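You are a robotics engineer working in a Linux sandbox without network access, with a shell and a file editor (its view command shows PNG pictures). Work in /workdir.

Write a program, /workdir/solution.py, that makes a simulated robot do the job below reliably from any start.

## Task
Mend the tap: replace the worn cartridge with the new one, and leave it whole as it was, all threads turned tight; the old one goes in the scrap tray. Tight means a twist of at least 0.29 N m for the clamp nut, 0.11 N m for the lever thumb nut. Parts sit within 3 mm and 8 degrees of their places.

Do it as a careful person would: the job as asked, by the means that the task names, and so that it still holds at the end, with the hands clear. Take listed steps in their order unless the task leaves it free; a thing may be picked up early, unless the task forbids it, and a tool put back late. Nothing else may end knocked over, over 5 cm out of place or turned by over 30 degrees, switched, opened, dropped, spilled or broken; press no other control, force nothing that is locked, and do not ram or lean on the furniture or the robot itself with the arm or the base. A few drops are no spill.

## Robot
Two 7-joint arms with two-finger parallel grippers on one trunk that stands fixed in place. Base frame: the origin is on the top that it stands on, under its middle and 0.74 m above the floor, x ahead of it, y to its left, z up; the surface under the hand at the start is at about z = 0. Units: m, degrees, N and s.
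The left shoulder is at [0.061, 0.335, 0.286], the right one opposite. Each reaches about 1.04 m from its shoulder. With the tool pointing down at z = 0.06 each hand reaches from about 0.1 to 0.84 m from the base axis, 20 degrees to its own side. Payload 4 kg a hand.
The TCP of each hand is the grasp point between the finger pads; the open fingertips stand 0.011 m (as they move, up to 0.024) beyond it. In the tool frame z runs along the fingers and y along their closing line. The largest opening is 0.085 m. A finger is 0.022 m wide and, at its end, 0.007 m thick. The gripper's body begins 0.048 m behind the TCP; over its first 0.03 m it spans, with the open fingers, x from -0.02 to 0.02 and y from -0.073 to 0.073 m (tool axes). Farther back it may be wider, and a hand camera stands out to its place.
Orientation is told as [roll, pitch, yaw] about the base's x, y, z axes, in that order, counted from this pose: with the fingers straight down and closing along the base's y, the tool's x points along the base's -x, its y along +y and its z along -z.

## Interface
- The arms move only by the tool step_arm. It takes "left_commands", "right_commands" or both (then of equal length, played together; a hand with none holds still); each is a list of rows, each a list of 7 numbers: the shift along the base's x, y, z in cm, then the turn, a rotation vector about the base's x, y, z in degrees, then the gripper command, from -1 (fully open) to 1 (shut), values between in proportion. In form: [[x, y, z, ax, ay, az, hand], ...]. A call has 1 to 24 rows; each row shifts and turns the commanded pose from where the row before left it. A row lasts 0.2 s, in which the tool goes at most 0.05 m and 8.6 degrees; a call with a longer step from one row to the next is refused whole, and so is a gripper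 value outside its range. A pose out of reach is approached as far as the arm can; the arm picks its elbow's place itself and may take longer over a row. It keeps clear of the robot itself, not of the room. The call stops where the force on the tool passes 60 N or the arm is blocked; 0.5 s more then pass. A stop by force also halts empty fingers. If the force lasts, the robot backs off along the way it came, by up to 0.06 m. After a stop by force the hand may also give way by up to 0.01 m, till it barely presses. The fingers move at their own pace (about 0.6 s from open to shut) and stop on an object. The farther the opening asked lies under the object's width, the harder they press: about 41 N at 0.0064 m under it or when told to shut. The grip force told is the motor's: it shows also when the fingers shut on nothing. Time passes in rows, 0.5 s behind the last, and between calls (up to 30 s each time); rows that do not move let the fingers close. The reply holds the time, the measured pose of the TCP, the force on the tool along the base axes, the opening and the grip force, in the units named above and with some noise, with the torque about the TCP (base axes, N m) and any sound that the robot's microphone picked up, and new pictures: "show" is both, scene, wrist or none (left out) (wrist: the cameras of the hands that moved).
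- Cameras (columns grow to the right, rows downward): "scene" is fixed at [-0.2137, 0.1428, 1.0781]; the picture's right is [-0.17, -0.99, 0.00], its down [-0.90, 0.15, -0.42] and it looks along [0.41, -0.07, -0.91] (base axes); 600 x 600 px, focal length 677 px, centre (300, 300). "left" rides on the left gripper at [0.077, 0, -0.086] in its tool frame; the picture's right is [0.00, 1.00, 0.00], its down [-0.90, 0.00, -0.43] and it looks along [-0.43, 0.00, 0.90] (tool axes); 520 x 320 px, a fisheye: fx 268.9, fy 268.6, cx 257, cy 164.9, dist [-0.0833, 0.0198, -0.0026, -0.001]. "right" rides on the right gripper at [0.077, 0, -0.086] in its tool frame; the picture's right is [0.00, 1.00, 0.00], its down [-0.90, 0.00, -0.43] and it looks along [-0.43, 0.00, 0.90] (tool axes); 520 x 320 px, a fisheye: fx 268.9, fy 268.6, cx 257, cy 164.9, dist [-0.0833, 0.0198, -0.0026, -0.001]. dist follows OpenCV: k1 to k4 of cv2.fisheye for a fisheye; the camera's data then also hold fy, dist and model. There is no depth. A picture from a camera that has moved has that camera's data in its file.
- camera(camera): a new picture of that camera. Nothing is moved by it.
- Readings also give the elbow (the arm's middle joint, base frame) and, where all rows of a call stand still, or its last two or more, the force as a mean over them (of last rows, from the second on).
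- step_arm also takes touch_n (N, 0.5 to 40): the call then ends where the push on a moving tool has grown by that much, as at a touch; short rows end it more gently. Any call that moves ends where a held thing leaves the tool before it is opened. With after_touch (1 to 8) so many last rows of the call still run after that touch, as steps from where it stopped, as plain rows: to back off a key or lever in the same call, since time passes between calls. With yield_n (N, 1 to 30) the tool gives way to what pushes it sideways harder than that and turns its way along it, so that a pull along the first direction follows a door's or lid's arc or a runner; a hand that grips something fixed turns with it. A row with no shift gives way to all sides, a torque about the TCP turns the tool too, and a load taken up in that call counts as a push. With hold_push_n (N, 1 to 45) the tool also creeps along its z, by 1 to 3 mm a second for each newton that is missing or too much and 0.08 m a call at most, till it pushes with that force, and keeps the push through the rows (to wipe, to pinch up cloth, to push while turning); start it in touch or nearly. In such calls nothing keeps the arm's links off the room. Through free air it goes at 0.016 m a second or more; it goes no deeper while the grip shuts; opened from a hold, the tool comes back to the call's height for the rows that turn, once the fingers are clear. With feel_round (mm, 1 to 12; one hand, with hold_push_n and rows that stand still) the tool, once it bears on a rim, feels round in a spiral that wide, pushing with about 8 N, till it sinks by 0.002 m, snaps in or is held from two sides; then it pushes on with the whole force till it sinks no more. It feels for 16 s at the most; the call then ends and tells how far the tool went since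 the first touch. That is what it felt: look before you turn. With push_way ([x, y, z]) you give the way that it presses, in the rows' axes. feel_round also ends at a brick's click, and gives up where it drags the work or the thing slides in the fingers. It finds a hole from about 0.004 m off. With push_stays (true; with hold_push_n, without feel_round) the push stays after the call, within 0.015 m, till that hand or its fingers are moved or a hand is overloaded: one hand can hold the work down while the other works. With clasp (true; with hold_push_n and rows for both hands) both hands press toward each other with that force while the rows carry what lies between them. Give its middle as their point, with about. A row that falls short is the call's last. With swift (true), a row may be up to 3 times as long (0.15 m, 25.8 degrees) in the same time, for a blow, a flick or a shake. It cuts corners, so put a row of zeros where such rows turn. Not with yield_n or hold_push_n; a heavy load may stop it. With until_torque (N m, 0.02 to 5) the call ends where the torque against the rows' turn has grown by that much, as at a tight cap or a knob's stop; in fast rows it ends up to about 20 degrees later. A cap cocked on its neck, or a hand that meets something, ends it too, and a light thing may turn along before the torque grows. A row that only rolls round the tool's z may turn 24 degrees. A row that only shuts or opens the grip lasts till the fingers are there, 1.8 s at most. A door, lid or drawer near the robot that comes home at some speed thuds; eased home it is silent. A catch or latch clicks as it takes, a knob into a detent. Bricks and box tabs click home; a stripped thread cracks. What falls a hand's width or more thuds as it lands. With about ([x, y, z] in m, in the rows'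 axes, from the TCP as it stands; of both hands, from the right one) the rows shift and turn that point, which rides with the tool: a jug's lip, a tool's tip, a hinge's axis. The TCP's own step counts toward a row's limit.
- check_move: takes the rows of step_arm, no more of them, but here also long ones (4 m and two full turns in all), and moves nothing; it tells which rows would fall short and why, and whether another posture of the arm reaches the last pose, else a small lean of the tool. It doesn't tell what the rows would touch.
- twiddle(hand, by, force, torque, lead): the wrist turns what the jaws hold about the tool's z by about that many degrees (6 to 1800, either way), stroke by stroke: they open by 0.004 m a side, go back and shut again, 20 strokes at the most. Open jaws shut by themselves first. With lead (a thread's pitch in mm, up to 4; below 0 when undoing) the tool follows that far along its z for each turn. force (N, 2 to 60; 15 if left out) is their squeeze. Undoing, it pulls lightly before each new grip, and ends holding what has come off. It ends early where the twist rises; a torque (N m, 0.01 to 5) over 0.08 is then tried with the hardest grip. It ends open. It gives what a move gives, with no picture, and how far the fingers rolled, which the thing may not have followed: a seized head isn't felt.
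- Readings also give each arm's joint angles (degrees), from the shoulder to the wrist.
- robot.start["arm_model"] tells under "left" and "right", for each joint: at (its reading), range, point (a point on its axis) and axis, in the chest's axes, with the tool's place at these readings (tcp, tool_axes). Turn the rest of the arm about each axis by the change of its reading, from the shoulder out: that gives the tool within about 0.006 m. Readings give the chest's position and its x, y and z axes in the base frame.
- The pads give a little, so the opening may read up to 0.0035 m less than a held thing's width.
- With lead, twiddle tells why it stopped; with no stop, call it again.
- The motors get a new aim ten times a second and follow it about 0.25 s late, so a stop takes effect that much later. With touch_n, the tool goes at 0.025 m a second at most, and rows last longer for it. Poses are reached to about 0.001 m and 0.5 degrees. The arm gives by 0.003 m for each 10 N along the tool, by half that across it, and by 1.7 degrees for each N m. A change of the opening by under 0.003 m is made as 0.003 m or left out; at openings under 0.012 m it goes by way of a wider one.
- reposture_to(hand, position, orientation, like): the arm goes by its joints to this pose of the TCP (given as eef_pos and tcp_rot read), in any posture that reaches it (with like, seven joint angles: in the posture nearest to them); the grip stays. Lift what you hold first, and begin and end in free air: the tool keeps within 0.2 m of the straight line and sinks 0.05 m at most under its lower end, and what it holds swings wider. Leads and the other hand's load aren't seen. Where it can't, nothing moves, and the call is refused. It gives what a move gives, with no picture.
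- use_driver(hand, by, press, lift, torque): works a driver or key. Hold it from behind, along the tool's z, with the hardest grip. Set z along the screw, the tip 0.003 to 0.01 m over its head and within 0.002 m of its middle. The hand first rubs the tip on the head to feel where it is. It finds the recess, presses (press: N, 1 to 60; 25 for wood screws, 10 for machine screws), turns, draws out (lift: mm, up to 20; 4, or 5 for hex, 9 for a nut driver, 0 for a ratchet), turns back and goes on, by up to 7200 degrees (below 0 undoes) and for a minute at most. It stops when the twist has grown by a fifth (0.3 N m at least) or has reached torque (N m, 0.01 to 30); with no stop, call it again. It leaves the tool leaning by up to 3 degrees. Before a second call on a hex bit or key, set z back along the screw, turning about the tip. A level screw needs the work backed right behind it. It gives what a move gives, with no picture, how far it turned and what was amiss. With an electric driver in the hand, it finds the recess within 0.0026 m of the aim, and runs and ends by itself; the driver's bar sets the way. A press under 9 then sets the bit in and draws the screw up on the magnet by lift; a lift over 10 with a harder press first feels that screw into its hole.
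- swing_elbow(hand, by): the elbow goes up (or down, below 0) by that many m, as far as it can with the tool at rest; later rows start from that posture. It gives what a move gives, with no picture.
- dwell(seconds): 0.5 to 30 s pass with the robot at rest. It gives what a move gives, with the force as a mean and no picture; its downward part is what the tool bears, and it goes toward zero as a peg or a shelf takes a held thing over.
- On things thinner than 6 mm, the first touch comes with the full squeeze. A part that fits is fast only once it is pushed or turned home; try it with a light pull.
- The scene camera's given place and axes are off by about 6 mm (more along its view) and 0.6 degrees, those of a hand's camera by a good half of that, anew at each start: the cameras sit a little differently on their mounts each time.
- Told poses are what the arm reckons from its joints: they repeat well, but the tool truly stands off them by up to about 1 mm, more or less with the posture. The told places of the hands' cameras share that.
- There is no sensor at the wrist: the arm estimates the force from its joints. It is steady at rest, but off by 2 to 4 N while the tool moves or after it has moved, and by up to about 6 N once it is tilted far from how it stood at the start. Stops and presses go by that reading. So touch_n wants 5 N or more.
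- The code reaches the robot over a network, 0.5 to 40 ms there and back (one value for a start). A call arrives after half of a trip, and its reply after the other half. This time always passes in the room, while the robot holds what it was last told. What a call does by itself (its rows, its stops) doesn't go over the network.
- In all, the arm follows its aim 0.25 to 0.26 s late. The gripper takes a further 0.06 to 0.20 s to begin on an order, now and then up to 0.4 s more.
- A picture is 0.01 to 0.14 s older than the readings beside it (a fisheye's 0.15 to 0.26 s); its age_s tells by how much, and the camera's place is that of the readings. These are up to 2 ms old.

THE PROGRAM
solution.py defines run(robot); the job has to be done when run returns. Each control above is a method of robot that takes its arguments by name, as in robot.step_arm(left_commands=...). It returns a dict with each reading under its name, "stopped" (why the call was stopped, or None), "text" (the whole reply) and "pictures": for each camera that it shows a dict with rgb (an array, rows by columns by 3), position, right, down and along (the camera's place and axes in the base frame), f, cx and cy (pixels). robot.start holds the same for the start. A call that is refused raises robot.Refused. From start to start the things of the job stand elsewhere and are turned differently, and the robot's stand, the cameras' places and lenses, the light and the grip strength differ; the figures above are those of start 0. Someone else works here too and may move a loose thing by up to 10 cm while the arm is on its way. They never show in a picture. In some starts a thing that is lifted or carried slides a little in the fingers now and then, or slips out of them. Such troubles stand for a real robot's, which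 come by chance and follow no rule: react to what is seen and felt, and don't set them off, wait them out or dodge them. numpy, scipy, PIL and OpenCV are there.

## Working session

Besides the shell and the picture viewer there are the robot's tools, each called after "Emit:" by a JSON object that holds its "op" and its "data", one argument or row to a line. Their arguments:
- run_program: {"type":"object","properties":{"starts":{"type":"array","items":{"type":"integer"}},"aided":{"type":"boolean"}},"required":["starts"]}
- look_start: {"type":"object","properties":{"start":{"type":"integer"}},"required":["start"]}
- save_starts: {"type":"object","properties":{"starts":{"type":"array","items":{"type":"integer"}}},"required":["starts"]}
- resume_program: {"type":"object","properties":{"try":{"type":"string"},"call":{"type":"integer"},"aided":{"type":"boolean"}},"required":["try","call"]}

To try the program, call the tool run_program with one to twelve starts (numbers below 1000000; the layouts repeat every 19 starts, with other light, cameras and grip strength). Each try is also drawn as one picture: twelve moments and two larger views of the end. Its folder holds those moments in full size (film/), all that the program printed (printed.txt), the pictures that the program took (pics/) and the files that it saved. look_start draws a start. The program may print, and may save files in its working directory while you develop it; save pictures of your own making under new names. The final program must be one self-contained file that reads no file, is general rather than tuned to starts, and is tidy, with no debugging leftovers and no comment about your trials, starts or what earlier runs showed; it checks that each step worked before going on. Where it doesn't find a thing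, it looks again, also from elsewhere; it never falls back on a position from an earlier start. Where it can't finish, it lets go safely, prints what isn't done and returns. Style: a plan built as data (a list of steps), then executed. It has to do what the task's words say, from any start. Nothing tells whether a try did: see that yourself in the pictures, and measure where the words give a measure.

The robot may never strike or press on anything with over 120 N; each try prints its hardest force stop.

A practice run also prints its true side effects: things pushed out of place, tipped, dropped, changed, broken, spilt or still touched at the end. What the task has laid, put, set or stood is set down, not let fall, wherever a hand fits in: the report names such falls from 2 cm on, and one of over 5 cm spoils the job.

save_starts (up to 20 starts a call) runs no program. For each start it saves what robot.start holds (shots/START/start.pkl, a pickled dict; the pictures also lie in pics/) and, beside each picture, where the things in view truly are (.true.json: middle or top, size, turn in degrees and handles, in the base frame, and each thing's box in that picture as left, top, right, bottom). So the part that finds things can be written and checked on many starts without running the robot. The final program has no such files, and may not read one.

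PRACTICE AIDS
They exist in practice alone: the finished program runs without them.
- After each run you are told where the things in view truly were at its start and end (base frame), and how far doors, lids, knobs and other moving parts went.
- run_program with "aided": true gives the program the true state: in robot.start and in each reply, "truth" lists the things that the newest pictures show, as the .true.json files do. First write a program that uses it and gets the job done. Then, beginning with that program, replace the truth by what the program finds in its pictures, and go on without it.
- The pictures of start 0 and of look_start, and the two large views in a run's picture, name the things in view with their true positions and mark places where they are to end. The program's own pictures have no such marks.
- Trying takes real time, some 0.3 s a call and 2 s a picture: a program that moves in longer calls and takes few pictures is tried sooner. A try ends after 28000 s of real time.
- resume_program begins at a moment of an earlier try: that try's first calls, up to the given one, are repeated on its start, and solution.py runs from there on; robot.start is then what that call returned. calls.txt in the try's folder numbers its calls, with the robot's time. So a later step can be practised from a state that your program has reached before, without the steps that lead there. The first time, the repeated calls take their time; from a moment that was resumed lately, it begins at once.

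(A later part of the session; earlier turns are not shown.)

View /workdir/dev/a.png

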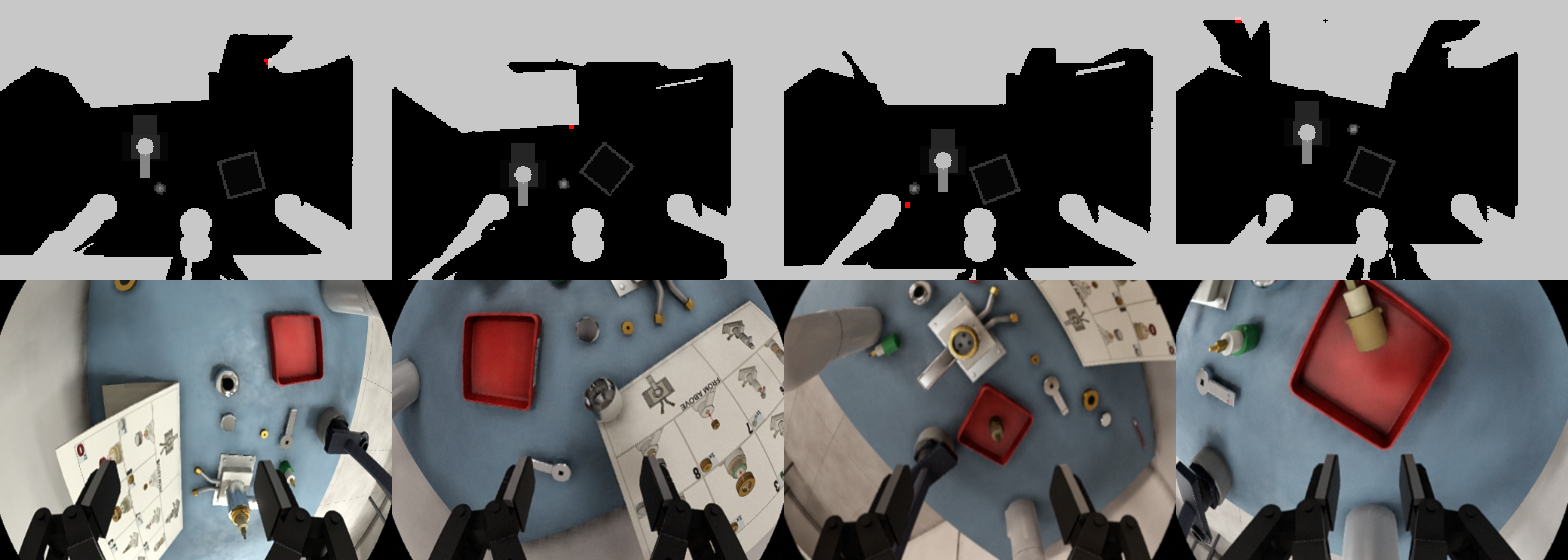

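```bash
cd /workdir && wc -l dev/main.py && sed -n 1,420p dev/main.py
```

```text
1393 dev/main.py
"""Mends a basin tap: strips it, scraps the worn cartridge, fits the new one and builds it up again.

The right hand does the work and finds everything with its own camera. The job is the list PLAN
at the end of this file. Lengths are in metres (shapes in millimetres) and angles in degrees.
"""
from collections import namedtuple
from copy import copy
from dataclasses import dataclass, replace
from itertools import product

import cv2
import numpy as np
from scipy.optimize import minimize
from scipy.spatial.transform import Rotation


class Setback(Exception):
    """Something did not work out; the step may be tried again."""


# ---------------------------------------------------------------- the things of the job

Pose = namedtuple("Pose", "foot yaw score form", defaults=(0.0, 1.0, None))
Thread = namedtuple("Thread", "pitch turns snug tight")


def turn(yaw):
    return Rotation.from_euler("z", yaw, degrees=True).as_matrix()


def nearest(angle, aim, period=360):
    """The angle, shifted by whole periods to lie nearest to the aim."""
    return aim + (angle - aim + period / 2) % period - period / 2


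def cylinder(colour, width, low, high, top_width=None, at=(0, 0)):
    angles = np.linspace(0, 2 * np.pi, 40, endpoint=False)
    circle = np.c_[np.cos(angles), np.sin(angles), 0 * angles] / 2
    rims = [circle * width + (*at, low), circle * (top_width or width) + (*at, high)]
    return colour, np.vstack(rims) / 1000


def box(colour, xs, ys, zs):
    return colour, np.array([(x, y, z) for x in xs for y in ys for z in zs]) / 1000


def corners(solid, pose):
    return solid[1] @ turn(pose.yaw).T + pose.foot


def radius(shape):
    return max(np.hypot(*points.T[:2]).max() for _, points in shape)


def cartridge(colour, neck):
    return [cylinder(colour, 35, 0, 33), box(colour, (-21, 21), (-2, 2), (26, 31)),
            cylinder(neck, 24, 33, 59), box("brass", (-4.5, 4.5), (-4.5, 4.5), (59, 77)),
            cylinder("brass", 6, 77, 89)]


@dataclass(eq=False)
class Thing:
    """A shape is a list of convex solids, drawn in order. The colour None stands for any."""
    name: str
    shape: list
    period: float = 0           # the turn after which it looks the same; 0 if it is round
    slender: bool = False       # whether its heading shows in its outline


@dataclass(eq=False)
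class Part(Thing):
    width: float = 0            # between the pads
    height: float = 0
    tips: float = 0             # height of the fingertips above its foot when it is held
    waist: float = 0            # height of the middle of where the pads touch it
    facing: float = 180         # the hand's yaw less its own in the best grip, if it is slender
    skew: float = 90            # how far the hand may be turned from that if room is short
    holds: tuple = ()           # other places to take it by: how far along its x, and how wide
    bore: float = 0             # radius of a rim that shows on one of its two faces only
    seat: float = 0             # height of its foot on the tap
    seat_yaw: float = 0         # its heading on the tap
    stand_off: float = 0        # how far above its seat it rests before it is fastened
    probe: float = None         # opening at which the fingertips land on its top
    thread: Thread = None
    snaps: bool = False
    after: "Part" = None        # of a fallen form: the form that a quarter turn leads to


CAP = Part("cap", [cylinder(None, 37, 0, 14), cylinder("grey", 36, 14, 17, 33)],
           width=0.037, height=0.017, tips=0.002, waist=0.008, bore=0.0105, seat=0.173,
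           stand_off=0.001, probe=0.012, snaps=True)
THUMB_NUT = Part("thumb nut", [cylinder("brass", 19.5, 0, 11), cylinder(None, 5.5, 11, 11)],
                 width=0.020, height=0.011, tips=0.003, waist=0.0055, bore=0.004, seat=0.172,
                 stand_off=0.003, probe=0.012,
                 thread=Thread(pitch=0.0008, turns=4, snug=0.18, tight=0.17))
LEVER = Part("lever", [cylinder(None, 40, 0, 18), box(None, (-79, 0), (-10, 10), (10, 18)),
                       cylinder("grey", 39.5, 18, 18), box("grey", (-77, 0), (-9, 9), (18, 18)),
                       box(None, (-4.7, 4.7), (-4.7, 4.7), (18, 18))],
             period=360, slender=True, width=0.040, height=0.018, tips=0.003, waist=0.005, skew=40,
             holds=((-0.05, 0.02),), seat=0.154)
DOME = Part("dome", [cylinder(None, 55, 0, 30), cylinder("grey", 52.5, 32.5, 39, 34),
                     cylinder(None, 25, 39, 39)],
            width=0.055, height=0.039, tips=0.012, waist=0.019, bore=0.0125, seat=0.112,
            stand_off=0.002, probe=0.031, snaps=True)
RING = Part("stop ring", [cylinder("red", 33.5, 0, 10), cylinder(None, 26, 10, 10)],
            width=0.034, height=0.010, tips=0.0015, waist=0.005, seat=0.135)
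CLAMP_NUT = Part("clamp nut", [cylinder("brass", 49.5, 0, 16), cylinder(None, 26, 16, 16)],
                 width=0.050, height=0.016, tips=0.003, waist=0.008, bore=0.0215, seat=0.119,
                 stand_off=0.0045, probe=0.036,
                 thread=Thread(pitch=0.0015, turns=3, snug=0.3, tight=0.55))
WORN, NEW = (Part(name, shape, period=180, width=0.024, height=0.089, tips=0.042, waist=0.05,
                  seat=0.095, seat_yaw=90, probe=0.0)
             for name, shape in (("worn cartridge", cartridge("brass", "brass")),
                                 ("new cartridge", cartridge("green", "grey"))))
STACK = [CLAMP_NUT, RING, DOME, LEVER, THUMB_NUT, CAP]      # from the cartridge upward


def on_side(part, solids, period=180, **changes):
    """The form of a part that lies on its side: these solids with their axis along x."""
    rim = radius(solids)
    shape = [(colour, (points - (0, 0, part.waist))[:, ::-1] + (0, 0, rim))
             for colour, points in solids]
    return replace(part, shape=shape, period=period, slender=True, height=2 * rim,
                   tips=rim - 0.007, waist=rim, after=part, **changes)


def on_edge(part, colour):
    """The same for a part like a wheel. Chrome mirrors the table on all but its crest."""
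    width, height = 1000 * part.width - 0.5, 1000 * part.height
    if colour != "grey":
        return on_side(part, [cylinder(colour, width, 0, height)])
    crest = box(colour, [0.33 * width], (-0.375 * width, 0.375 * width), (0, height))
    return on_side(part, [cylinder(None, width, 0, height), crest])


def wheel_forms(part, colour, **changes):
    """The forms of a round part that has fallen on its edge or upside down."""
    side = on_edge(part, colour)
    return [side, replace(part, waist=part.height - part.waist, after=side, **changes)]


def lever_forms():
    """On the rim of its hub, its foot toward +y and its arm either way; and upside down."""
    lever = replace(LEVER, holds=())
    sides = [replace(lever, width=0.018, height=0.04, tips=0.012, waist=0.02, skew=30, after=LEVER,
                     shape=[box(None, (-20, 20), (-9, 9), (0, 40)),
                            box("grey", (-15, 15), (-9, 9), [33]),
                            box("grey", (19 * way, 78 * way), (-6, -1.5), (14, 25))])
             for way in (-1, 1)]
    shape = [box(None, (-79, 0), (-10, 10), (0, 8)), box("grey", (-77, -20), (-9, 9), [8])]
    return [*sides, replace(lever, shape=shape + LEVER.shape[::2], tips=0.009, waist=0.013,
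                            facing=90, skew=90, after=sides[0])]


def held_elsewhere(form, shift, width):
    """The same form, told from another place at which it is gripped, only to be moved."""
    shape = [(colour, points - shift) for colour, points in form.shape]
    return replace(form, shape=shape, width=width, holds=(), after=None)


FALLEN = {
    CAP: wheel_forms(CAP, "grey"),
    THUMB_NUT: wheel_forms(THUMB_NUT, "brass"),
    LEVER: lever_forms(),
    DOME: wheel_forms(DOME, "grey", shape=[cylinder(None, 55, 9, 39), cylinder("grey", 54, 39, 39),
                                           cylinder(None, 25, 2, 2)]),
    RING: [on_edge(RING, "red")],
    CLAMP_NUT: wheel_forms(CLAMP_NUT, "brass"),
    **{part: [on_side(part, part.shape[:1] + part.shape[2:], period=360, skew=10,
                      holds=((-0.037, 0.035),))] for part in (WORN, NEW)}}
UPSIDE_DOWN = {part: forms[-1] for part, forms in FALLEN.items() if len(forms) > 1}
RED_DOT = box(None, range(-73, -60), range(-8, 9), [18])    # where it may be on the lever's top

BODY = Thing("tap body", [box("grey", (-50, 50), (-80, 80), (0, 5)),
                          box(None, (45, 112), (-42, 42), (12, 25)),
                          box("grey", (-42, 42), (-48, 48), (5, 27)),
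                          cylinder(None, 56, 27, 126), box(None, (-111, 0), (-15, 15), (65, 90))])
TAP = Thing("tap", BODY.shape + [(None, points + (0, 0, part.seat))
                                 for part in STACK for _, points in part.shape],
            period=360, slender=True)
TRAY = Thing("scrap tray", [box("red", (-69, 69), (-69, 69), (0, 4))]
             + [box("red", *sides, (0, 35)) for wall in ((-69, -63), (63, 69))
                for sides in ((wall, (-69, 69)), ((-69, 69), wall))], period=90, slender=True)
PLATE, TRAY_FLOOR = 0.005, 0.004
TRAY_PLAY = 0.036               # how far from the tray's middle a cartridge may stand

# ---------------------------------------------------------------- the robot's build

SHOULDER = np.array([0.06, -0.33, 0.286])
UPPER_ARM, FOREARM, WRIST_BEHIND = 0.4208, 0.3143, 0.3095
WRIST_RANGE = (0.243, 0.734)    # the wrist's distance from the shoulder
FULL_OPENING = 0.085
CAMERA_PLACE = np.array([0.077, 0, -0.0865])
CAMERA_AXES = np.array([[0, 1, 0], [-0.9028, 0, -0.4302], [-0.4302, 0, 0.9028]])
TRUNK = [cylinder(None, 110, 0, 500), cylinder(None, 110, 0, 500, at=(-80, 0)),
         cylinder(None, 94, 0, 500, at=(60, 330)), cylinder(None, 94, 0, 500, at=(60, -330))]


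def tool_axes(yaw, lean=0, roll=0):
    """A positive lean tips the fingers toward the camera's side."""
    return Rotation.from_euler("xyz", [roll, lean, yaw], degrees=True).as_matrix() * (-1, 1, -1)


def tip_length(opening):
    """How far the fingertips stand beyond the TCP."""
    return np.sqrt(0.0571 ** 2 - (opening / 2 - 0.0055) ** 2) - 0.0325


def hand_discs(opening):
    """The hand's underside as discs: x, y, z in the tool frame, and radius.

    The fingertips are there twice, as they stand and after they have closed by 2 cm.
    """
    finger = [(0.006, opening / 2 + 0.0035, tip_length(opening), 0.006),
              (0.006, opening / 2 - 0.0065, tip_length(opening), 0.006),
              (0.008, opening / 2 + 0.018, -0.012, 0.011),
              (0.006, 0.048 + 0.13 * opening, -0.03, 0.014)]
    body = [(0, 0, -0.075, 0.045), (0, 0, -0.1, 0.054), (0, 0, -0.2, 0.05), (0, 0, -0.3, 0.05),
            (0.082, 0, -0.075, 0.022), (0.055, 0, -0.09, 0.012),
            (0.055, 0.025, -0.135, 0.025), (0.055, -0.025, -0.135, 0.025)]
    return np.array(body + [(i * x, j * y, z, r) for x, y, z, r in finger
                            for i in (-1, 1) for j in (-1, 1)])


def easy_yaw(points):
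    """The yaw at which the right wrist is not twisted."""
    away = np.asarray(points)[..., :2] - SHOULDER[:2]
    return np.degrees(np.arctan2(away[..., 1], away[..., 0])) - 180


def wrist(points, yaw, lean):
    return points - WRIST_BEHIND * tool_axes(yaw, lean)[:, 2]


def wrist_bend(points, yaw, lean):
    """How clearly the hand points below the line of the forearm. Near 0 the wrist may flip."""
    x, y, z = np.moveaxis(wrist(points, yaw, lean) - SHOULDER, -1, 0)
    span = np.clip(np.sqrt(x * x + y * y + z * z), *WRIST_RANGE)
    slope = (np.arccos((FOREARM ** 2 + span ** 2 - UPPER_ARM ** 2) / (2 * FOREARM * span))
             - np.arctan2(z, np.hypot(x, y)))
    fingers = tool_axes(yaw, lean)[:, 2]
    level = complex(*fingers[:2]) * np.exp(-1j * np.arctan2(y, x))
    return -fingers[2] * np.cos(slope) - level.real * np.sin(slope) - 0.25 * np.abs(level.imag)


def reach_margin(points, yaw, lean):
    """How far inside the right arm's reach these poses lie; a degree of twist counts as a mm."""
    span = np.linalg.norm(wrist(points, yaw, lean) - SHOULDER, axis=-1)
    twist = (150 - np.abs(yaw - easy_yaw(points))) / 1000
    return np.min([span - WRIST_RANGE[0], WRIST_RANGE[1] - span, twist,
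                   wrist_bend(points, yaw, lean) / 4 - 0.015], axis=0)


def grip_point(part, feet, yaw=0, lean=0):
    """Where the TCP is when it holds a part that stands with its foot there."""
    tips = feet + np.array([0, 0, part.tips + 0.011 * abs(np.sin(np.radians(lean)))])
    return tips - tip_length(part.width) * tool_axes(yaw, lean)[:, 2]


def quarter_turn(form, leans):
    """Where the TCP is, from a fallen part's foot, before and after it turns the part over.

    The hand is at yaw 0 and goes from the one lean to the other. The pads sit as deep on the part
    as the table lets them at either end of the turn.
    """
    before, after = (tool_axes(0, lean) for lean in leans)
    sin, cos = np.abs(before[2, [0, 2]])
    depth, half_pad = 0.006, 0.011
    floor = form.tips if form is UPSIDE_DOWN[LEVER] else 0.0015
    up = max(floor + depth * cos + half_pad * sin - form.waist, 0)
    back = max(depth * sin + half_pad * cos - form.after.waist - 0.002, -0.003)
    offset = (depth - tip_length(form.width)) * before[:, 2] + (np.sign(leans[0]) * back, 0, up)
    return offset + (0, 0, form.waist), after @ before.T @ offset + (0, 0, form.after.waist)


def at_height(points, height):
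    return np.asarray(points)[..., :3] * (1, 1, 0) + (0, 0, height)


# ---------------------------------------------------------------- seeing

GOOD_MATCH, SURE_MATCH = 0.45, 0.6


def ramp(values, low, high):
    return np.clip((values - low) / (high - low), 0, 1)


def sample(image, pixels):
    return cv2.remap(image, pixels, None, cv2.INTER_LINEAR)


def fill(image, points, value):
    cv2.fillConvexPoly(image, cv2.convexHull(np.int32(np.round(points * 16))), value, shift=4)


def distance_to(mask):
    return cv2.distanceTransform(np.uint8(~mask), cv2.DIST_L2, 5)


def edge_field(image, blur):
    """Squared slopes at their doubled angle, so that the sign of an edge does not count."""
    image = cv2.GaussianBlur(np.float32(image), (0, 0), blur)
    gx, gy = (np.atleast_3d(cv2.Sobel(image, cv2.CV_32F, *way)) / 8 for way in ((1, 0), (0, 1)))
    return np.dstack([(gx * gx - gy * gy).sum(2), (2 * gx * gy).sum(2)])


def fisheye(picture, points):
    """The pixels of points given in the camera's own frame."""
    x, y, z = np.moveaxis(points, -1, 0)
    off = np.hypot(x, y) + 1e-12
    angle = np.arctan2(off, z)
    scale = angle * np.polyval([*picture["dist"][::-1], 1], angle ** 2) / off
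    return np.float32(np.stack([x * scale * picture["f"] + picture["cx"],
                                y * scale * picture["fy"] + picture["cy"]], -1))


def tool_pixels(picture, mount, points):
    return fisheye(picture, (points - mount[:3]) @ (turn(mount[3]) @ CAMERA_AXES).T)


def find_mount(pictures):
    """The camera's true place and roll on the hand, from the outline of the open fingertips."""
    image = np.float32(np.mean([picture["rgb"] for picture in pictures], axis=0))
    x, y, z = 0.0094, FULL_OPENING / 2 - 0.0006, tip_length(FULL_OPENING) - 0.0016
    outline = [(x, y + 0.006, z), (x, y, z), (-x, y, z), (-x, y, z - 0.034)]
    edges = np.array([np.linspace(a, b, 14)[2:-2] for a, b in zip(outline, outline[1:])])
    edges = np.vstack([edges, edges * (1, -1, 1)])

    def blandness(mount, gap):
        pixels = tool_pixels(pictures[0], mount, edges)
        along = pixels[:, -1:] - pixels[:, :1]
        across = np.float32(gap * along[..., ::-1] * (1, -1)
                            / np.linalg.norm(along, axis=-1, keepdims=True))
        step = sample(image, pixels + across) - sample(image, pixels - across)
        return -np.linalg.norm(step, axis=-1).mean()

    shifts = np.arange(-6, 7) * 0.0015
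    mount = min((np.r_[CAMERA_PLACE + (a, b, c), 0] for a in shifts for b in shifts for c in shifts),
                key=lambda guess: blandness(guess, 2.5))
    simplex = np.vstack([np.zeros(4), np.diag([0.001, 0.001, 0.001, 0.25])])
    for gap in (2, 1, 1):
        mount = minimize(blandness, mount, args=(gap,), method="Nelder-Mead",
                         options={"initial_simplex": mount + simplex}).x
    return mount


Shot = namedtuple("Shot", "picture point axes opening")


class View:
    """A picture of the hand's camera, as maps of the colours that stand out from the table's."""

    def __init__(self, shot, mount):
        self.picture = picture = shot.picture
        self.origin = shot.point + shot.axes @ mount[:3]
        self.axes = turn(mount[3]) @ [picture["right"], picture["down"], picture["along"]]
        self.clear = self.unhidden(mount, shot.opening)
        rgb = np.float32(picture["rgb"])
        self.shades = np.log(rgb + 25)
        logs = np.log(cv2.GaussianBlur(rgb, (0, 0), 0.7) + 10)
        u, v = logs[..., 0] - logs[..., 1], logs[..., 2] - logs[..., 1]
        middle = np.s_[20:200, 60:-60]
        cold = (v - u)[middle]
        table = (cold >= np.median(cold)) & (np.abs(u + v)[middle] < 0.3)
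        if table.any():
            u, v = u - np.median(u[middle][table]), v - np.median(v[middle][table])
        red, green = ramp(u + v, 0.25, 0.8), ramp(-u, 0.1, 0.4)
        brass = ramp(-v, 0.25, 0.55) * ramp(u, 0, 0.2) * (1 - red)
        plain = (1 - red) * (1 - brass) * (1 - green)
        grey = ramp(u - v, 0.08, 0.28) * plain
        self.colours = {"red": red, "green": green, "brass": brass, "grey": grey}
        self.bare = cv2.erode(cv2.medianBlur(plain - grey, 3) * self.clear, np.ones((5, 5)))

    def unhidden(self, mount, opening):
        """1 where the picture shows the room, 0 on the fingers and outside the lens's circle."""
        picture, gap, tip = self.picture, opening / 2, tip_length(opening)
        clear = np.zeros(picture["rgb"].shape[:2], np.float32)
        cv2.circle(clear, (round(picture["cx"]), round(picture["cy"])), 250, 1, -1)
        pad = box(None, (-11, 11), (-1, 8), (-38, 0))[1] + (0, gap, tip)
        link = np.vstack([box(None, (-12, 12), (4, 20), (-36, -32))[1] + (0, gap, tip),
                          box(None, (-19, 19), (10, 72), (-62, -58))[1]])
        for solid in (pad, link):
            for side in (-1, 1):
                fill(clear, tool_pixels(picture, mount, solid * (1, side, 1)), 0)
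        return clear

    def pixels(self, points):
        return fisheye(self.picture, (points - self.origin) @ self.axes.T)

    def shows(self, points):
        return sample(self.clear, self.pixels(points[None])).any()

    def masked(self, relief, lowest):
        """This view without whatever stands on the relief and is higher than that."""
        picture, view = self.picture, copy(self)
        lens = np.array([[picture["f"], 0, picture["cx"]], [0, picture["fy"], picture["cy"]], [0, 0, 1]])
        pixels = np.float32(np.dstack(np.indices(self.clear.shape)[::-1]))
        flat = cv2.fisheye.undistortPoints(pixels.reshape(1, -1, 2), lens, np.array(picture["dist"]))
        rays = np.dstack([flat.reshape(pixels.shape), np.ones(self.clear.shape)]) @ self.axes
        rays /= np.maximum(-rays[..., 2:], 0.01)
        for height in np.geomspace(lowest, self.origin[2], 40):
            points = self.origin + rays * (self.origin[2] - height)
            view.clear = view.clear * (relief.look_up(relief.heights, points) < height)
        return view

    def grain(self, point):
        """The size of a pixel at that point."""
        return np.linalg.norm(point - self.origin) / self.picture["f"]

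    def outlines(self, shape, pose, level):
        """The solids as the camera sees them against a level plane, counted from the foot."""
        rays = [corners(solid, pose) - self.origin for solid in shape]
        return [(self.origin + ray * (level - self.origin[2]) / ray[:, 2:] - pose.foot)[:, :2]
                for ray in rays]

    def match(self, shape, pose, turns, reach, step):
        """The pose nearby at which the shape's colours and edges agree best with the picture."""
        names = [None] + sorted({colour for colour, _ in shape if colour})
        coloured = [solid for solid in shape if solid[0]]
```

```bash
cd /workdir && sed -n 420,900p dev/main.py
```

```text
        coloured = [solid for solid in shape if solid[0]]
        middle = pose.foot + (0, 0, np.vstack([points for _, points in coloured])[:, 2].mean())
        poses = [Pose(pose.foot, pose.yaw + angle) for angle in turns]
        halo = np.clip(radius(shape) / 15, 0.004, 0.01)
        extent = max(np.abs(np.vstack(self.outlines(coloured, p, middle[2]))).max() for p in poses)
        half, slack = int((extent + halo) / step) + 2, int(reach / step)
        ticks = np.arange(-half - slack, half + slack + 1) * step
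        offsets = np.dstack(np.meshgrid(ticks, ticks, [0]))
        pixels = self.pixels(middle + offsets)
        clear = sample(self.clear, pixels)
        coarseness = self.grain(middle) / step
        edges = edge_field(sample(self.shades, pixels), coarseness / 2)
        steepness = np.sqrt(np.linalg.norm(edges, axis=2, keepdims=True)) + 1e-9
        seen = [sample(self.colours[name], pixels) for name in names[1:]]
        seen = np.dstack(seen + [edges / (steepness * (steepness + 0.04 / coarseness))])
        seen = np.float32(seen * clear[..., None])
        feet = pose.foot + offsets[half:-half, half:-half]
        best = pose._replace(score=0)
        for trial in poses:
            labels = np.zeros((2 * half + 1, 2 * half + 1), np.uint8)
            for (colour, _), outline in zip(shape, self.outlines(shape, trial, middle[2])):
                fill(labels, outline / step + half, names.index(colour) + 1)
            wanted = self.template(labels, len(names), halo / step)
            scores = sum(cv2.matchTemplate(seen[..., i], wanted[..., i], cv2.TM_CCORR)
                         for i in range(seen.shape[2])) / 2
            if scores.max() > best.score:
                where = np.unravel_index(scores.argmax(), scores.shape)
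                best = Pose(feet[where], trial.yaw, scores.max())
        return best

    @staticmethod
    def template(labels, count, halo):
        """Weights that reward each colour inside its outline, not around it, and its edges."""
        masks = [labels == label for label in range(2, count + 1)]
        rims = [(distance_to(mask) < halo) & ~mask & (labels != 1) for mask in masks]
        areas = [mask - rim * mask.sum() / max(1, rim.sum()) for mask, rim in zip(masks, rims)]
        edges = edge_field(np.dstack(masks), 1)
        return np.float32(np.dstack([np.dstack(areas) / max(1, np.sum(masks)),
                                     edges / (np.linalg.norm(edges, axis=2).sum() + 1e-9)]))

    def refine(self, thing, pose, reach=0.008):
        """The pose of a thing that is known to within that reach and a few degrees."""
        grain = self.grain(pose.foot)
        turns = np.arange(-4, 5) * 2 if thing.slender else np.zeros(1)
        pose = self.match(thing.shape, pose, turns, reach, grain)
        return self.match(thing.shape, pose, turns / 4, 2 * grain, grain / 3)._replace(form=thing)

    def read_lugs(self, part, pose):
        """The pose of a standing cartridge, whose heading shows from straight above only."""
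        pose = self.match(part.shape, pose, np.arange(0, 180, 3), 0.005, 0.0004)
        return self.match(part.shape, pose, np.arange(-6, 7) / 2, 0.001, 0.00025)

    def faces_up(self, part, pose):
        """Tells from straight above whether a part that lies flat shows its top."""
        pose = self.refine(part, pose)
        if part is LEVER:
            return sample(self.colours["red"], self.pixels(corners(RED_DOT, pose)[None])).max() > 0.3
        rims = np.array([corners(cylinder(None, 2000 * part.bore * scale, 0, 0), pose)
                         for scale in (0.89, 1.11)]) + (0, 0, part.height)
        inner, outer = sample(self.shades, self.pixels(rims)).mean(axis=2)
        step = np.median(np.abs(outer - inner))
        return step > 0.5 if part is DOME else step < 0.2

    def scan(self, thing, centre, reach):
        """The best pose of a thing on the table anywhere within reach of a centre."""
        tile = 0.1
        ticks = np.arange(-round(reach / tile), round(reach / tile) + 1) * tile
        turns = np.arange(0, thing.period, 10) if thing.slender else [0]
        rough = []
        for foot in (at_height(centre, 0) + (x, y, 0) for x in ticks for y in ticks):
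            if self.shows(foot + box(None, (-40, 0, 40), (-40, 0, 40), [0])[1]):
                step = max(self.grain(foot), radius(thing.shape) / 30)
                rough.append(self.match(thing.shape, Pose(foot), turns, 0.55 * tile, step))
        rough.sort(key=lambda pose: -pose.score)
        fine = [self.refine(thing, pose) for pose in rough[:4] if pose.score > GOOD_MATCH / 4]
        return best_of(fine)


def best_of(poses):
    return max(poses, key=lambda pose: pose.score, default=Pose(np.zeros(3), score=0))


class Relief:
    """A map of the heights on the table."""
    STEP = 0.005
    CORNER = np.array([-0.2, -0.7])
    SIZE = (200, 280)
    TALL = 0.5

    def __init__(self, heights):
        self.heights = heights
        self.gaps = {}

    @classmethod
    def cells(cls):
        return np.dstack([np.moveaxis(np.indices(cls.SIZE), 0, -1) * cls.STEP + cls.CORNER,
                          np.zeros(cls.SIZE)])

    @classmethod
    def flat(cls):
        return cls(np.zeros(cls.SIZE, np.float32))

    @classmethod
    def surveyed(cls, views, poses):
        """Tall wherever no view shows the bare table and none of the known things is near."""
        bare = np.max([sample(view.bare, view.pixels(cls.cells())) for view in views], axis=0) > 0.5
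        known = cls.flat().with_things(poses)
        ground = cls(np.float32(cls.TALL * ((distance_to(bare) > 1) & (known.gap_map(0) > 0.04))))
        return ground.with_things({Thing("trunk", TRUNK): Pose(np.zeros(3))})

    def with_things(self, poses):
        heights = self.heights.copy()
        for thing, pose in poses.items():
            for points in (corners(solid, pose) for solid in (pose.form or thing).shape):
                layer = np.zeros_like(heights)
                fill(layer, (points[:, :2] - self.CORNER)[:, ::-1] / self.STEP, points[:, 2].max())
                heights = np.maximum(heights, layer)
        return Relief(heights)

    def look_up(self, layer, points):
        index = np.clip(np.int32(np.round((points[..., :2] - self.CORNER) / self.STEP)),
                        0, np.array(self.SIZE) - 1)
        return layer[index[..., 0], index[..., 1]]

    def gap_map(self, height):
        height = round(height / self.STEP) * self.STEP
        if height not in self.gaps:
            self.gaps[height] = distance_to(self.heights > height + 1e-4) * self.STEP
        return self.gaps[height]

    def gap(self, points, height):
        """How far the points are from the nearest thing that is higher than that."""
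        return self.look_up(self.gap_map(height), points)

    def clearance(self, points, yaw, lean, opening):
        """The gap around a hand that comes straight down to these points, all of one height."""
        axes, gaps = tool_axes(yaw, lean), []
        for *place, size in hand_discs(opening):
            discs = points + axes @ place
            low = discs[..., 2].min() - size * abs(np.sin(np.radians(lean))) - 0.005
            gaps.append(self.gap(discs, max(low, 0.005)) - size)
        return np.min(gaps, axis=0)

    def sight(self, points, yaw, lean):
        """The gap around the camera's line of sight to what lies between the fingers there."""
        line = np.linspace(CAMERA_PLACE, (0.025, 0, 0.02), 6)[1:-1] @ tool_axes(yaw, lean).T
        return np.min([self.gap(points + place, (points + place)[..., 2].min()) for place in line],
                      axis=0)


# ---------------------------------------------------------------- moving

def steps_between(start, end, pace, spin):
    """Even steps, each a shift in cm and a turn, between two poses: x, y, z, yaw, lean, roll."""
    change = end - start
    count = int(max(np.linalg.norm(change[:3]) / pace, np.linalg.norm(change[3:]) / spin)) + 1
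    axes = [tool_axes(*angles) for angles in np.linspace(start[3:], end[3:], count + 1)]
    return [np.r_[100 * change[:3] / count, Rotation.from_matrix(b @ a.T).as_rotvec(degrees=True)]
            for a, b in zip(axes, axes[1:])]


class Arm:
    """One arm. It keeps the pose that it was told: a point, and yaw, lean and roll."""
    MOST_ROWS = 24

    def __init__(self, robot, side):
        self.robot, self.side, self.reply = robot, side, robot.start
        self.opening = FULL_OPENING
        self.gripped = 0        # the width of what the fingers hold
        self.snapped = False
        self.resync()

    def read(self, name):
        return np.array(self.reply[f"{self.side}_{name}"], float)

    @property
    def height(self):
        return self.read("eef_pos")[2]

    @property
    def pose(self):
        return np.r_[self.point, self.yaw, self.lean, self.roll]

    def resync(self):
        self.point = self.read("eef_pos")
        self.roll, self.lean, yaw = self.read("tcp_rot")
        self.yaw = nearest(yaw, easy_yaw(self.point) + self.read("joint angles")[6])

    def call(self, control, **arguments):
        """Runs a control of the robot and tells why it stopped early, if it did."""
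        self.reply = getattr(self.robot, control)(**arguments)
        text = self.reply["text"]
        self.snapped |= "snap" in text
        return self.reply["stopped"] or ("out of reach" if "out of reach" in text else "")

    def commands(self, steps):
        hand = 1 - 2 * self.opening / FULL_OPENING
        return {f"{self.side}_commands": [[float(value) for value in (*step, hand)] for step in steps]}

    def can_follow(self, *poses):
        """Asks the robot whether the way through these poses is in reach."""
        if any(wrist_bend(pose[:3], *pose[3:5]) < 0 for pose in np.linspace(*poses[:2], 8)[1:]):
            return False
        steps = [step for start, end in zip((self.pose, *poses), poses)
                 for step in steps_between(start, end, pace=0.3, spin=30)]
        return "short" not in self.robot.check_move(**self.commands(steps))["text"]

    def play(self, steps, **options):
        """Runs rows of a shift and a turn each, and makes sure that what is held is still there."""
        stop = self.call("step_arm", **self.commands(steps), **options)
        if "left the tool" in stop:
            self.call("dwell", seconds=1.5)
        width = self.read("opening")
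        if self.gripped and abs(width - self.gripped) > 0.004:
            self.gripped = width if width > 0.004 else 0
            self.resync()
            raise Setback("the part slipped in the fingers")
        return stop

    def rest(self, rows, **options):
        stop = self.play(np.zeros((rows, 6)), **options)
        self.resync()
        return stop

    def move(self, point=None, yaw=None, lean=None, pace=0.04, spin=8, **guard):
        """Goes straight to a pose. Tells whether it got there; only a guard may stop it."""
        point = self.point if point is None else np.array(point, float)
        angles = (self.yaw if yaw is None else yaw, self.lean if lean is None else lean, 0)
        for _ in range(3):
            steps, stop = steps_between(self.pose, np.r_[point, angles], pace, spin), ""
            while steps and not stop:
                stop, steps = self.play(steps[:self.MOST_ROWS], **guard), steps[self.MOST_ROWS:]
            if not stop:
                self.point, (self.yaw, self.lean, self.roll) = point, angles
                return True
            self.resync()
            if "the amount asked" in stop:
                return False
            if "left the tool" not in stop and "out of reach" not in stop:
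                break
        raise Setback(f"the arm was stopped ({stop})")

    def move_to_height(self, height, **options):
        return self.move(at_height(self.point, height), **options)

    def lower(self, height, pace=0.002):
        """Goes gently down to a height, or until something bears the tool. Tells the height."""
        while self.point[2] > height + 1e-4:
            start = self.point[2]
            drop = min(start - height, self.MOST_ROWS * pace)
            count = min(int(drop / pace) + 1, self.MOST_ROWS)
            stop = self.play([(0, 0, -100 * drop / count, 0, 0, 0)] * count, touch_n=6)
            self.point = at_height(self.point, self.height if stop else start - drop)
            if stop and start - self.height < 0.001:
                break
        return self.height

    def open(self, opening):
        self.gripped, self.opening = 0, min(opening, FULL_OPENING)
        self.play(np.zeros((1, 6)))

    def grip(self, width, any_way=False):
        """Shuts the fingers on a thing of that width, or less if it may lie any way."""
        self.open(0)
        opening, least = self.read("opening"), 0.005 if any_way else width - 0.004
        if not least < opening < width + 0.0015 or self.read("grasp_force") < 15:
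            self.open(width + 0.02)
            raise Setback("the fingers did not close on the part")
        self.gripped = opening

    def raise_elbow(self):
        """Brings the elbow back over the arm's line if it has swung out toward the wall."""
        line = easy_yaw(wrist(self.point, self.yaw, self.lean))
        if (turn(-line) @ (self.read("elbow") - SHOULDER))[1] > 0.06:
            self.call("swing_elbow", hand=self.side, by=0.25)
            self.resync()

    def glide(self, point, yaw, lean):
        """Goes to a pose; a change of lean is made in stages, with an eye on the elbow."""
        stages = int(abs(lean - self.lean) / 20) + 1
        for *point, yaw, lean in np.linspace(self.pose[:5], np.r_[point, yaw, lean], stages + 1)[1:]:
            if wrist(point, yaw, lean)[1] < wrist(self.point, self.yaw, self.lean)[1] - 0.05:
                self.raise_elbow()
            self.move(point, yaw, lean)

    def shoot(self):
        """Takes a picture once the arm has settled."""
        self.rest(3, show="wrist")
        return Shot(self.reply["pictures"][self.side], self.point,
                    tool_axes(self.yaw, self.lean, self.roll), self.read("opening"))


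# ---------------------------------------------------------------- the job

TRIES = 8
TRAVEL = 0.25                   # the TCP's height between places
STROKE = (-265, -75)            # the yaws between which the wrist turns a nut
WORK_YAW = -90
PARKING_YAWS = (-90, -135, -180, -225)
ALL_YAWS = range(-330, 0, 15)
TURNING_LEANS = (50, -40)       # the leans between which the hand gives a part a quarter turn
WALL_SIDE = 0.58                # the wrist goes no farther right of the tap: the elbow needs room
IN_FRONT = 0.14                 # parts are put down ahead of this line, clear of the trunk
SEATED = 0.0025                 # how far above its place a part may read and still be home
LEFT_REST = (0.25, 0.68, 0.40)
LOOKOUTS = [((0.33, 0.0, 0.42), -90), ((0.36, -0.2, 0.40), -180), ((0.30, 0.15, 0.42), -180),
            ((0.26, 0.18, 0.36), -265), ((0.22, 0.08, 0.38), -130), ((0.42, -0.1, 0.36), -265)]


Option = namedtuple("Option", "merit point yaw lean foot form", defaults=(0, None, None))


class Job:
    def __init__(self, robot):
        self.robot = robot
        self.arm = None
        self.mount = None
        self.ground = Relief.flat()
        self.poses = {}         # where each thing was last seen or put
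        self.mounted = {WORN, *STACK}
        self.doubtful = set()   # the parts that may have fallen over
        self.blocked = []       # the ways in which the hand has failed to get at a part
        self.held = None
        self.held_yaw = 0       # the hand's yaw less that of the held part

    # Finding things

    def look(self):
        return View(self.arm.shoot(), self.mount)

    def form(self, part):
        return self.poses[part].form or part

    def relief(self, without=None):
        return self.ground.with_things({thing: pose for thing, pose in self.poses.items()
                                        if thing is not without})

    def scan(self, view, thing, centre=(0.3, 0.05, 0), reach=0.4):
        """Searches a view for a thing, leaving out what is known to be something else."""
        relief = self.relief(without=thing)
        chrome = thing in (CAP, LEVER, DOME)        # these look like the tap's base plate
        view = view.masked(relief, (PLATE + TRAY_FLOOR) / 2 if chrome else PLATE + 0.001)
        forms = [thing, *FALLEN[thing]] if thing in self.doubtful else [thing]
        pose = best_of([view.scan(form, centre, reach) for form in forms])
        floor = relief.look_up(relief.heights, pose.foot)
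        if pose.score and 0 < floor < 0.01:
            pose = view.refine(pose.form, pose._replace(foot=at_height(pose.foot, floor)))
        return pose

    def search(self, thing, views=()):
        """Finds a thing in the views at hand, or else from one lookout after the other."""
        pose = best_of([self.scan(view, thing) for view in views])
        for point, yaw in reversed(LOOKOUTS):
            if pose.score > GOOD_MATCH:
                break
            self.go_to_lookout(point, yaw)
            pose = self.scan(self.look(), thing)
        if pose.score <= GOOD_MATCH:
            raise Setback(f"the {thing.name} is not to be seen")
        self.note(thing, pose)

    def note(self, thing, pose):
        """Keeps a new pose; a round part is taken to have kept its heading."""
        if not (pose.form or thing).period and thing in self.poses:
            pose = pose._replace(yaw=self.poses[thing].yaw)
        self.poses[thing] = pose

    def sightings(self, part):
        """What looks most like a loose part: from above its last place, then from the lookouts."""
        hand = self.choose_hand(part)
        if hand:
            self.travel(hand.point, hand.yaw, hand.lean)
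            yield self.scan(self.look(), part, self.poses[part].foot, 0.2)
        self.doubtful.add(part)
        for point, yaw in reversed(LOOKOUTS):
            self.go_to_lookout(point, yaw)
            yield self.scan(self.look(), part)

    def locate(self, part):
        """Finds a loose part. Tells whether it could also be made out just how it lies."""
        unchecked = []
        for pose in self.sightings(part):
            if pose.score > GOOD_MATCH:
                self.note(part, pose)
                if part is not NEW and part not in self.doubtful:
                    return True
                if not self.hover(part):
                    unchecked.append(pose)
                elif self.examine(part):
                    return True
        if best_of(unchecked).score > SURE_MATCH:
            self.note(part, best_of(unchecked))
        else:
            self.poses[part] = self.seat_pose(part)     # the one place left; a grip there will tell
            self.lift_off(part)
            self.park()
        return False

    def hover(self, part):
        """Brings the camera straight above a part. Tells whether that could be done."""
        form, relief, options = self.form(part), self.relief(), []
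        outline = np.vstack([corners(solid, self.poses[part]) for solid in form.shape])
        middle = (outline.min(axis=0) + outline.max(axis=0)) / 2
        aim = self.mount[:3] - (np.ptp(outline[:, :2], axis=0).max() / 4, 0, 0)
        for yaw, above in product(easy_yaw(middle) + np.arange(-120, 121, 10), (0.07, 0.11, 0.15)):
            point = at_height(middle - tool_axes(yaw) @ aim, form.height + above)
            margin = min(relief.clearance(point, yaw, 0, self.arm.opening),
                         self.reach(point, yaw, 0), 0.025)
            if margin > 0.005:
                options.append(Option(margin - abs(yaw - self.arm.yaw) / 1e5 - above / 10, point, yaw))
        best = self.best_in_reach(options)
        if best:
            self.travel(best.point, best.yaw)
            self.arm.move(best.point)
        return bool(best)

    def examine(self, part):
        """Sees from straight above how a part lies. Tells whether it is there at all."""
        view, pose = self.look(), self.poses[part]
        if part in self.doubtful:
            pose = self.scan(view, part, pose.foot, 0)
            if part in UPSIDE_DOWN and pose.form in (part, UPSIDE_DOWN[part]):
                pose = view.refine(part if view.faces_up(part, pose) else UPSIDE_DOWN[part], pose)
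        if pose.form is NEW:
            pose = view.read_lugs(part, pose)
        if pose.score <= GOOD_MATCH:
            return False
        self.note(part, pose)
        if self.form(part) is part:
            self.doubtful.discard(part)
        return True

    # Choosing places and ways

    def reach(self, points, yaw, lean):
        """The reach to spare at these points and above them."""
        aside = self.poses[BODY].foot[1] - wrist(points, yaw, lean)[..., 1]
        return np.min([reach_margin(points, yaw, lean), WALL_SIDE - aside,
                       reach_margin(at_height(points, TRAVEL), yaw, lean)], axis=0)

    def margin(self, relief, part, feet, yaw, lean):
        """The room for the hand, and the reach to spare, when it holds a part at these places."""
        points = grip_point(part, feet, yaw, lean)
        room = np.minimum(relief.clearance(points, yaw, lean, part.width + 0.02),
                          relief.sight(points, yaw, lean) + 0.004)
        return room, self.reach(points, yaw, lean)

    def best_in_reach(self, options):
        """The best option to which the robot can go up, across and down."""
        risen = np.r_[at_height(self.arm.point, max(self.arm.point[2], TRAVEL)), self.arm.pose[3:]]
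        options = sorted(options, key=lambda option: -option.merit)
        for _ in range(100):
            if not options:
                break
            best = options[0]
            way = [np.r_[point, best.yaw, best.lean, 0]
                   for point in (at_height(best.point, TRAVEL), best.point)]
            if self.arm.can_follow(risen, *way):
                return best
            options = [other for other in options if (other.yaw, other.lean) != (best.yaw, best.lean)
                       or np.abs(other.point - best.point).max() > 0.025]
        return None

    def choose_hand(self, part):
        """How a loose part is best taken: upright, by its middle and in a way not yet blocked."""
        pose, form, relief, options = self.poses[part], self.form(part), self.relief(without=part), []
        easy = easy_yaw(pose.foot)
        usual = pose.yaw + (form.facing if form.slender else WORK_YAW - self.poses[BODY].yaw)
        usual = easy if form in (WORN, NEW) else nearest(usual, easy)
        holds = [(along, form.width) for along in (0, -0.007, 0.007)] + [*form.holds]
        for twist, (along, width) in product(range(-270, 271, 10), holds):
            yaw, askew = usual + twist, abs(nearest(twist, 0, 180))
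            if askew > form.skew:
                continue
            shift = turn(0 if form.slender else yaw - pose.yaw) @ (along, 0, 0)
            foot = pose.foot + turn(pose.yaw) @ shift
            held = held_elsewhere(form, shift, width) if along else form
            cost = abs(twist) / 50000 + 0.015 * bool(along) + 0.02 * bool(form.after and askew and form.period)
            for lean in range(0, 61, 12):
                room, reach = self.margin(relief, held, foot, yaw, lean)
                failures = sum(old.lean == lean and abs(old.yaw - yaw) < 35
```

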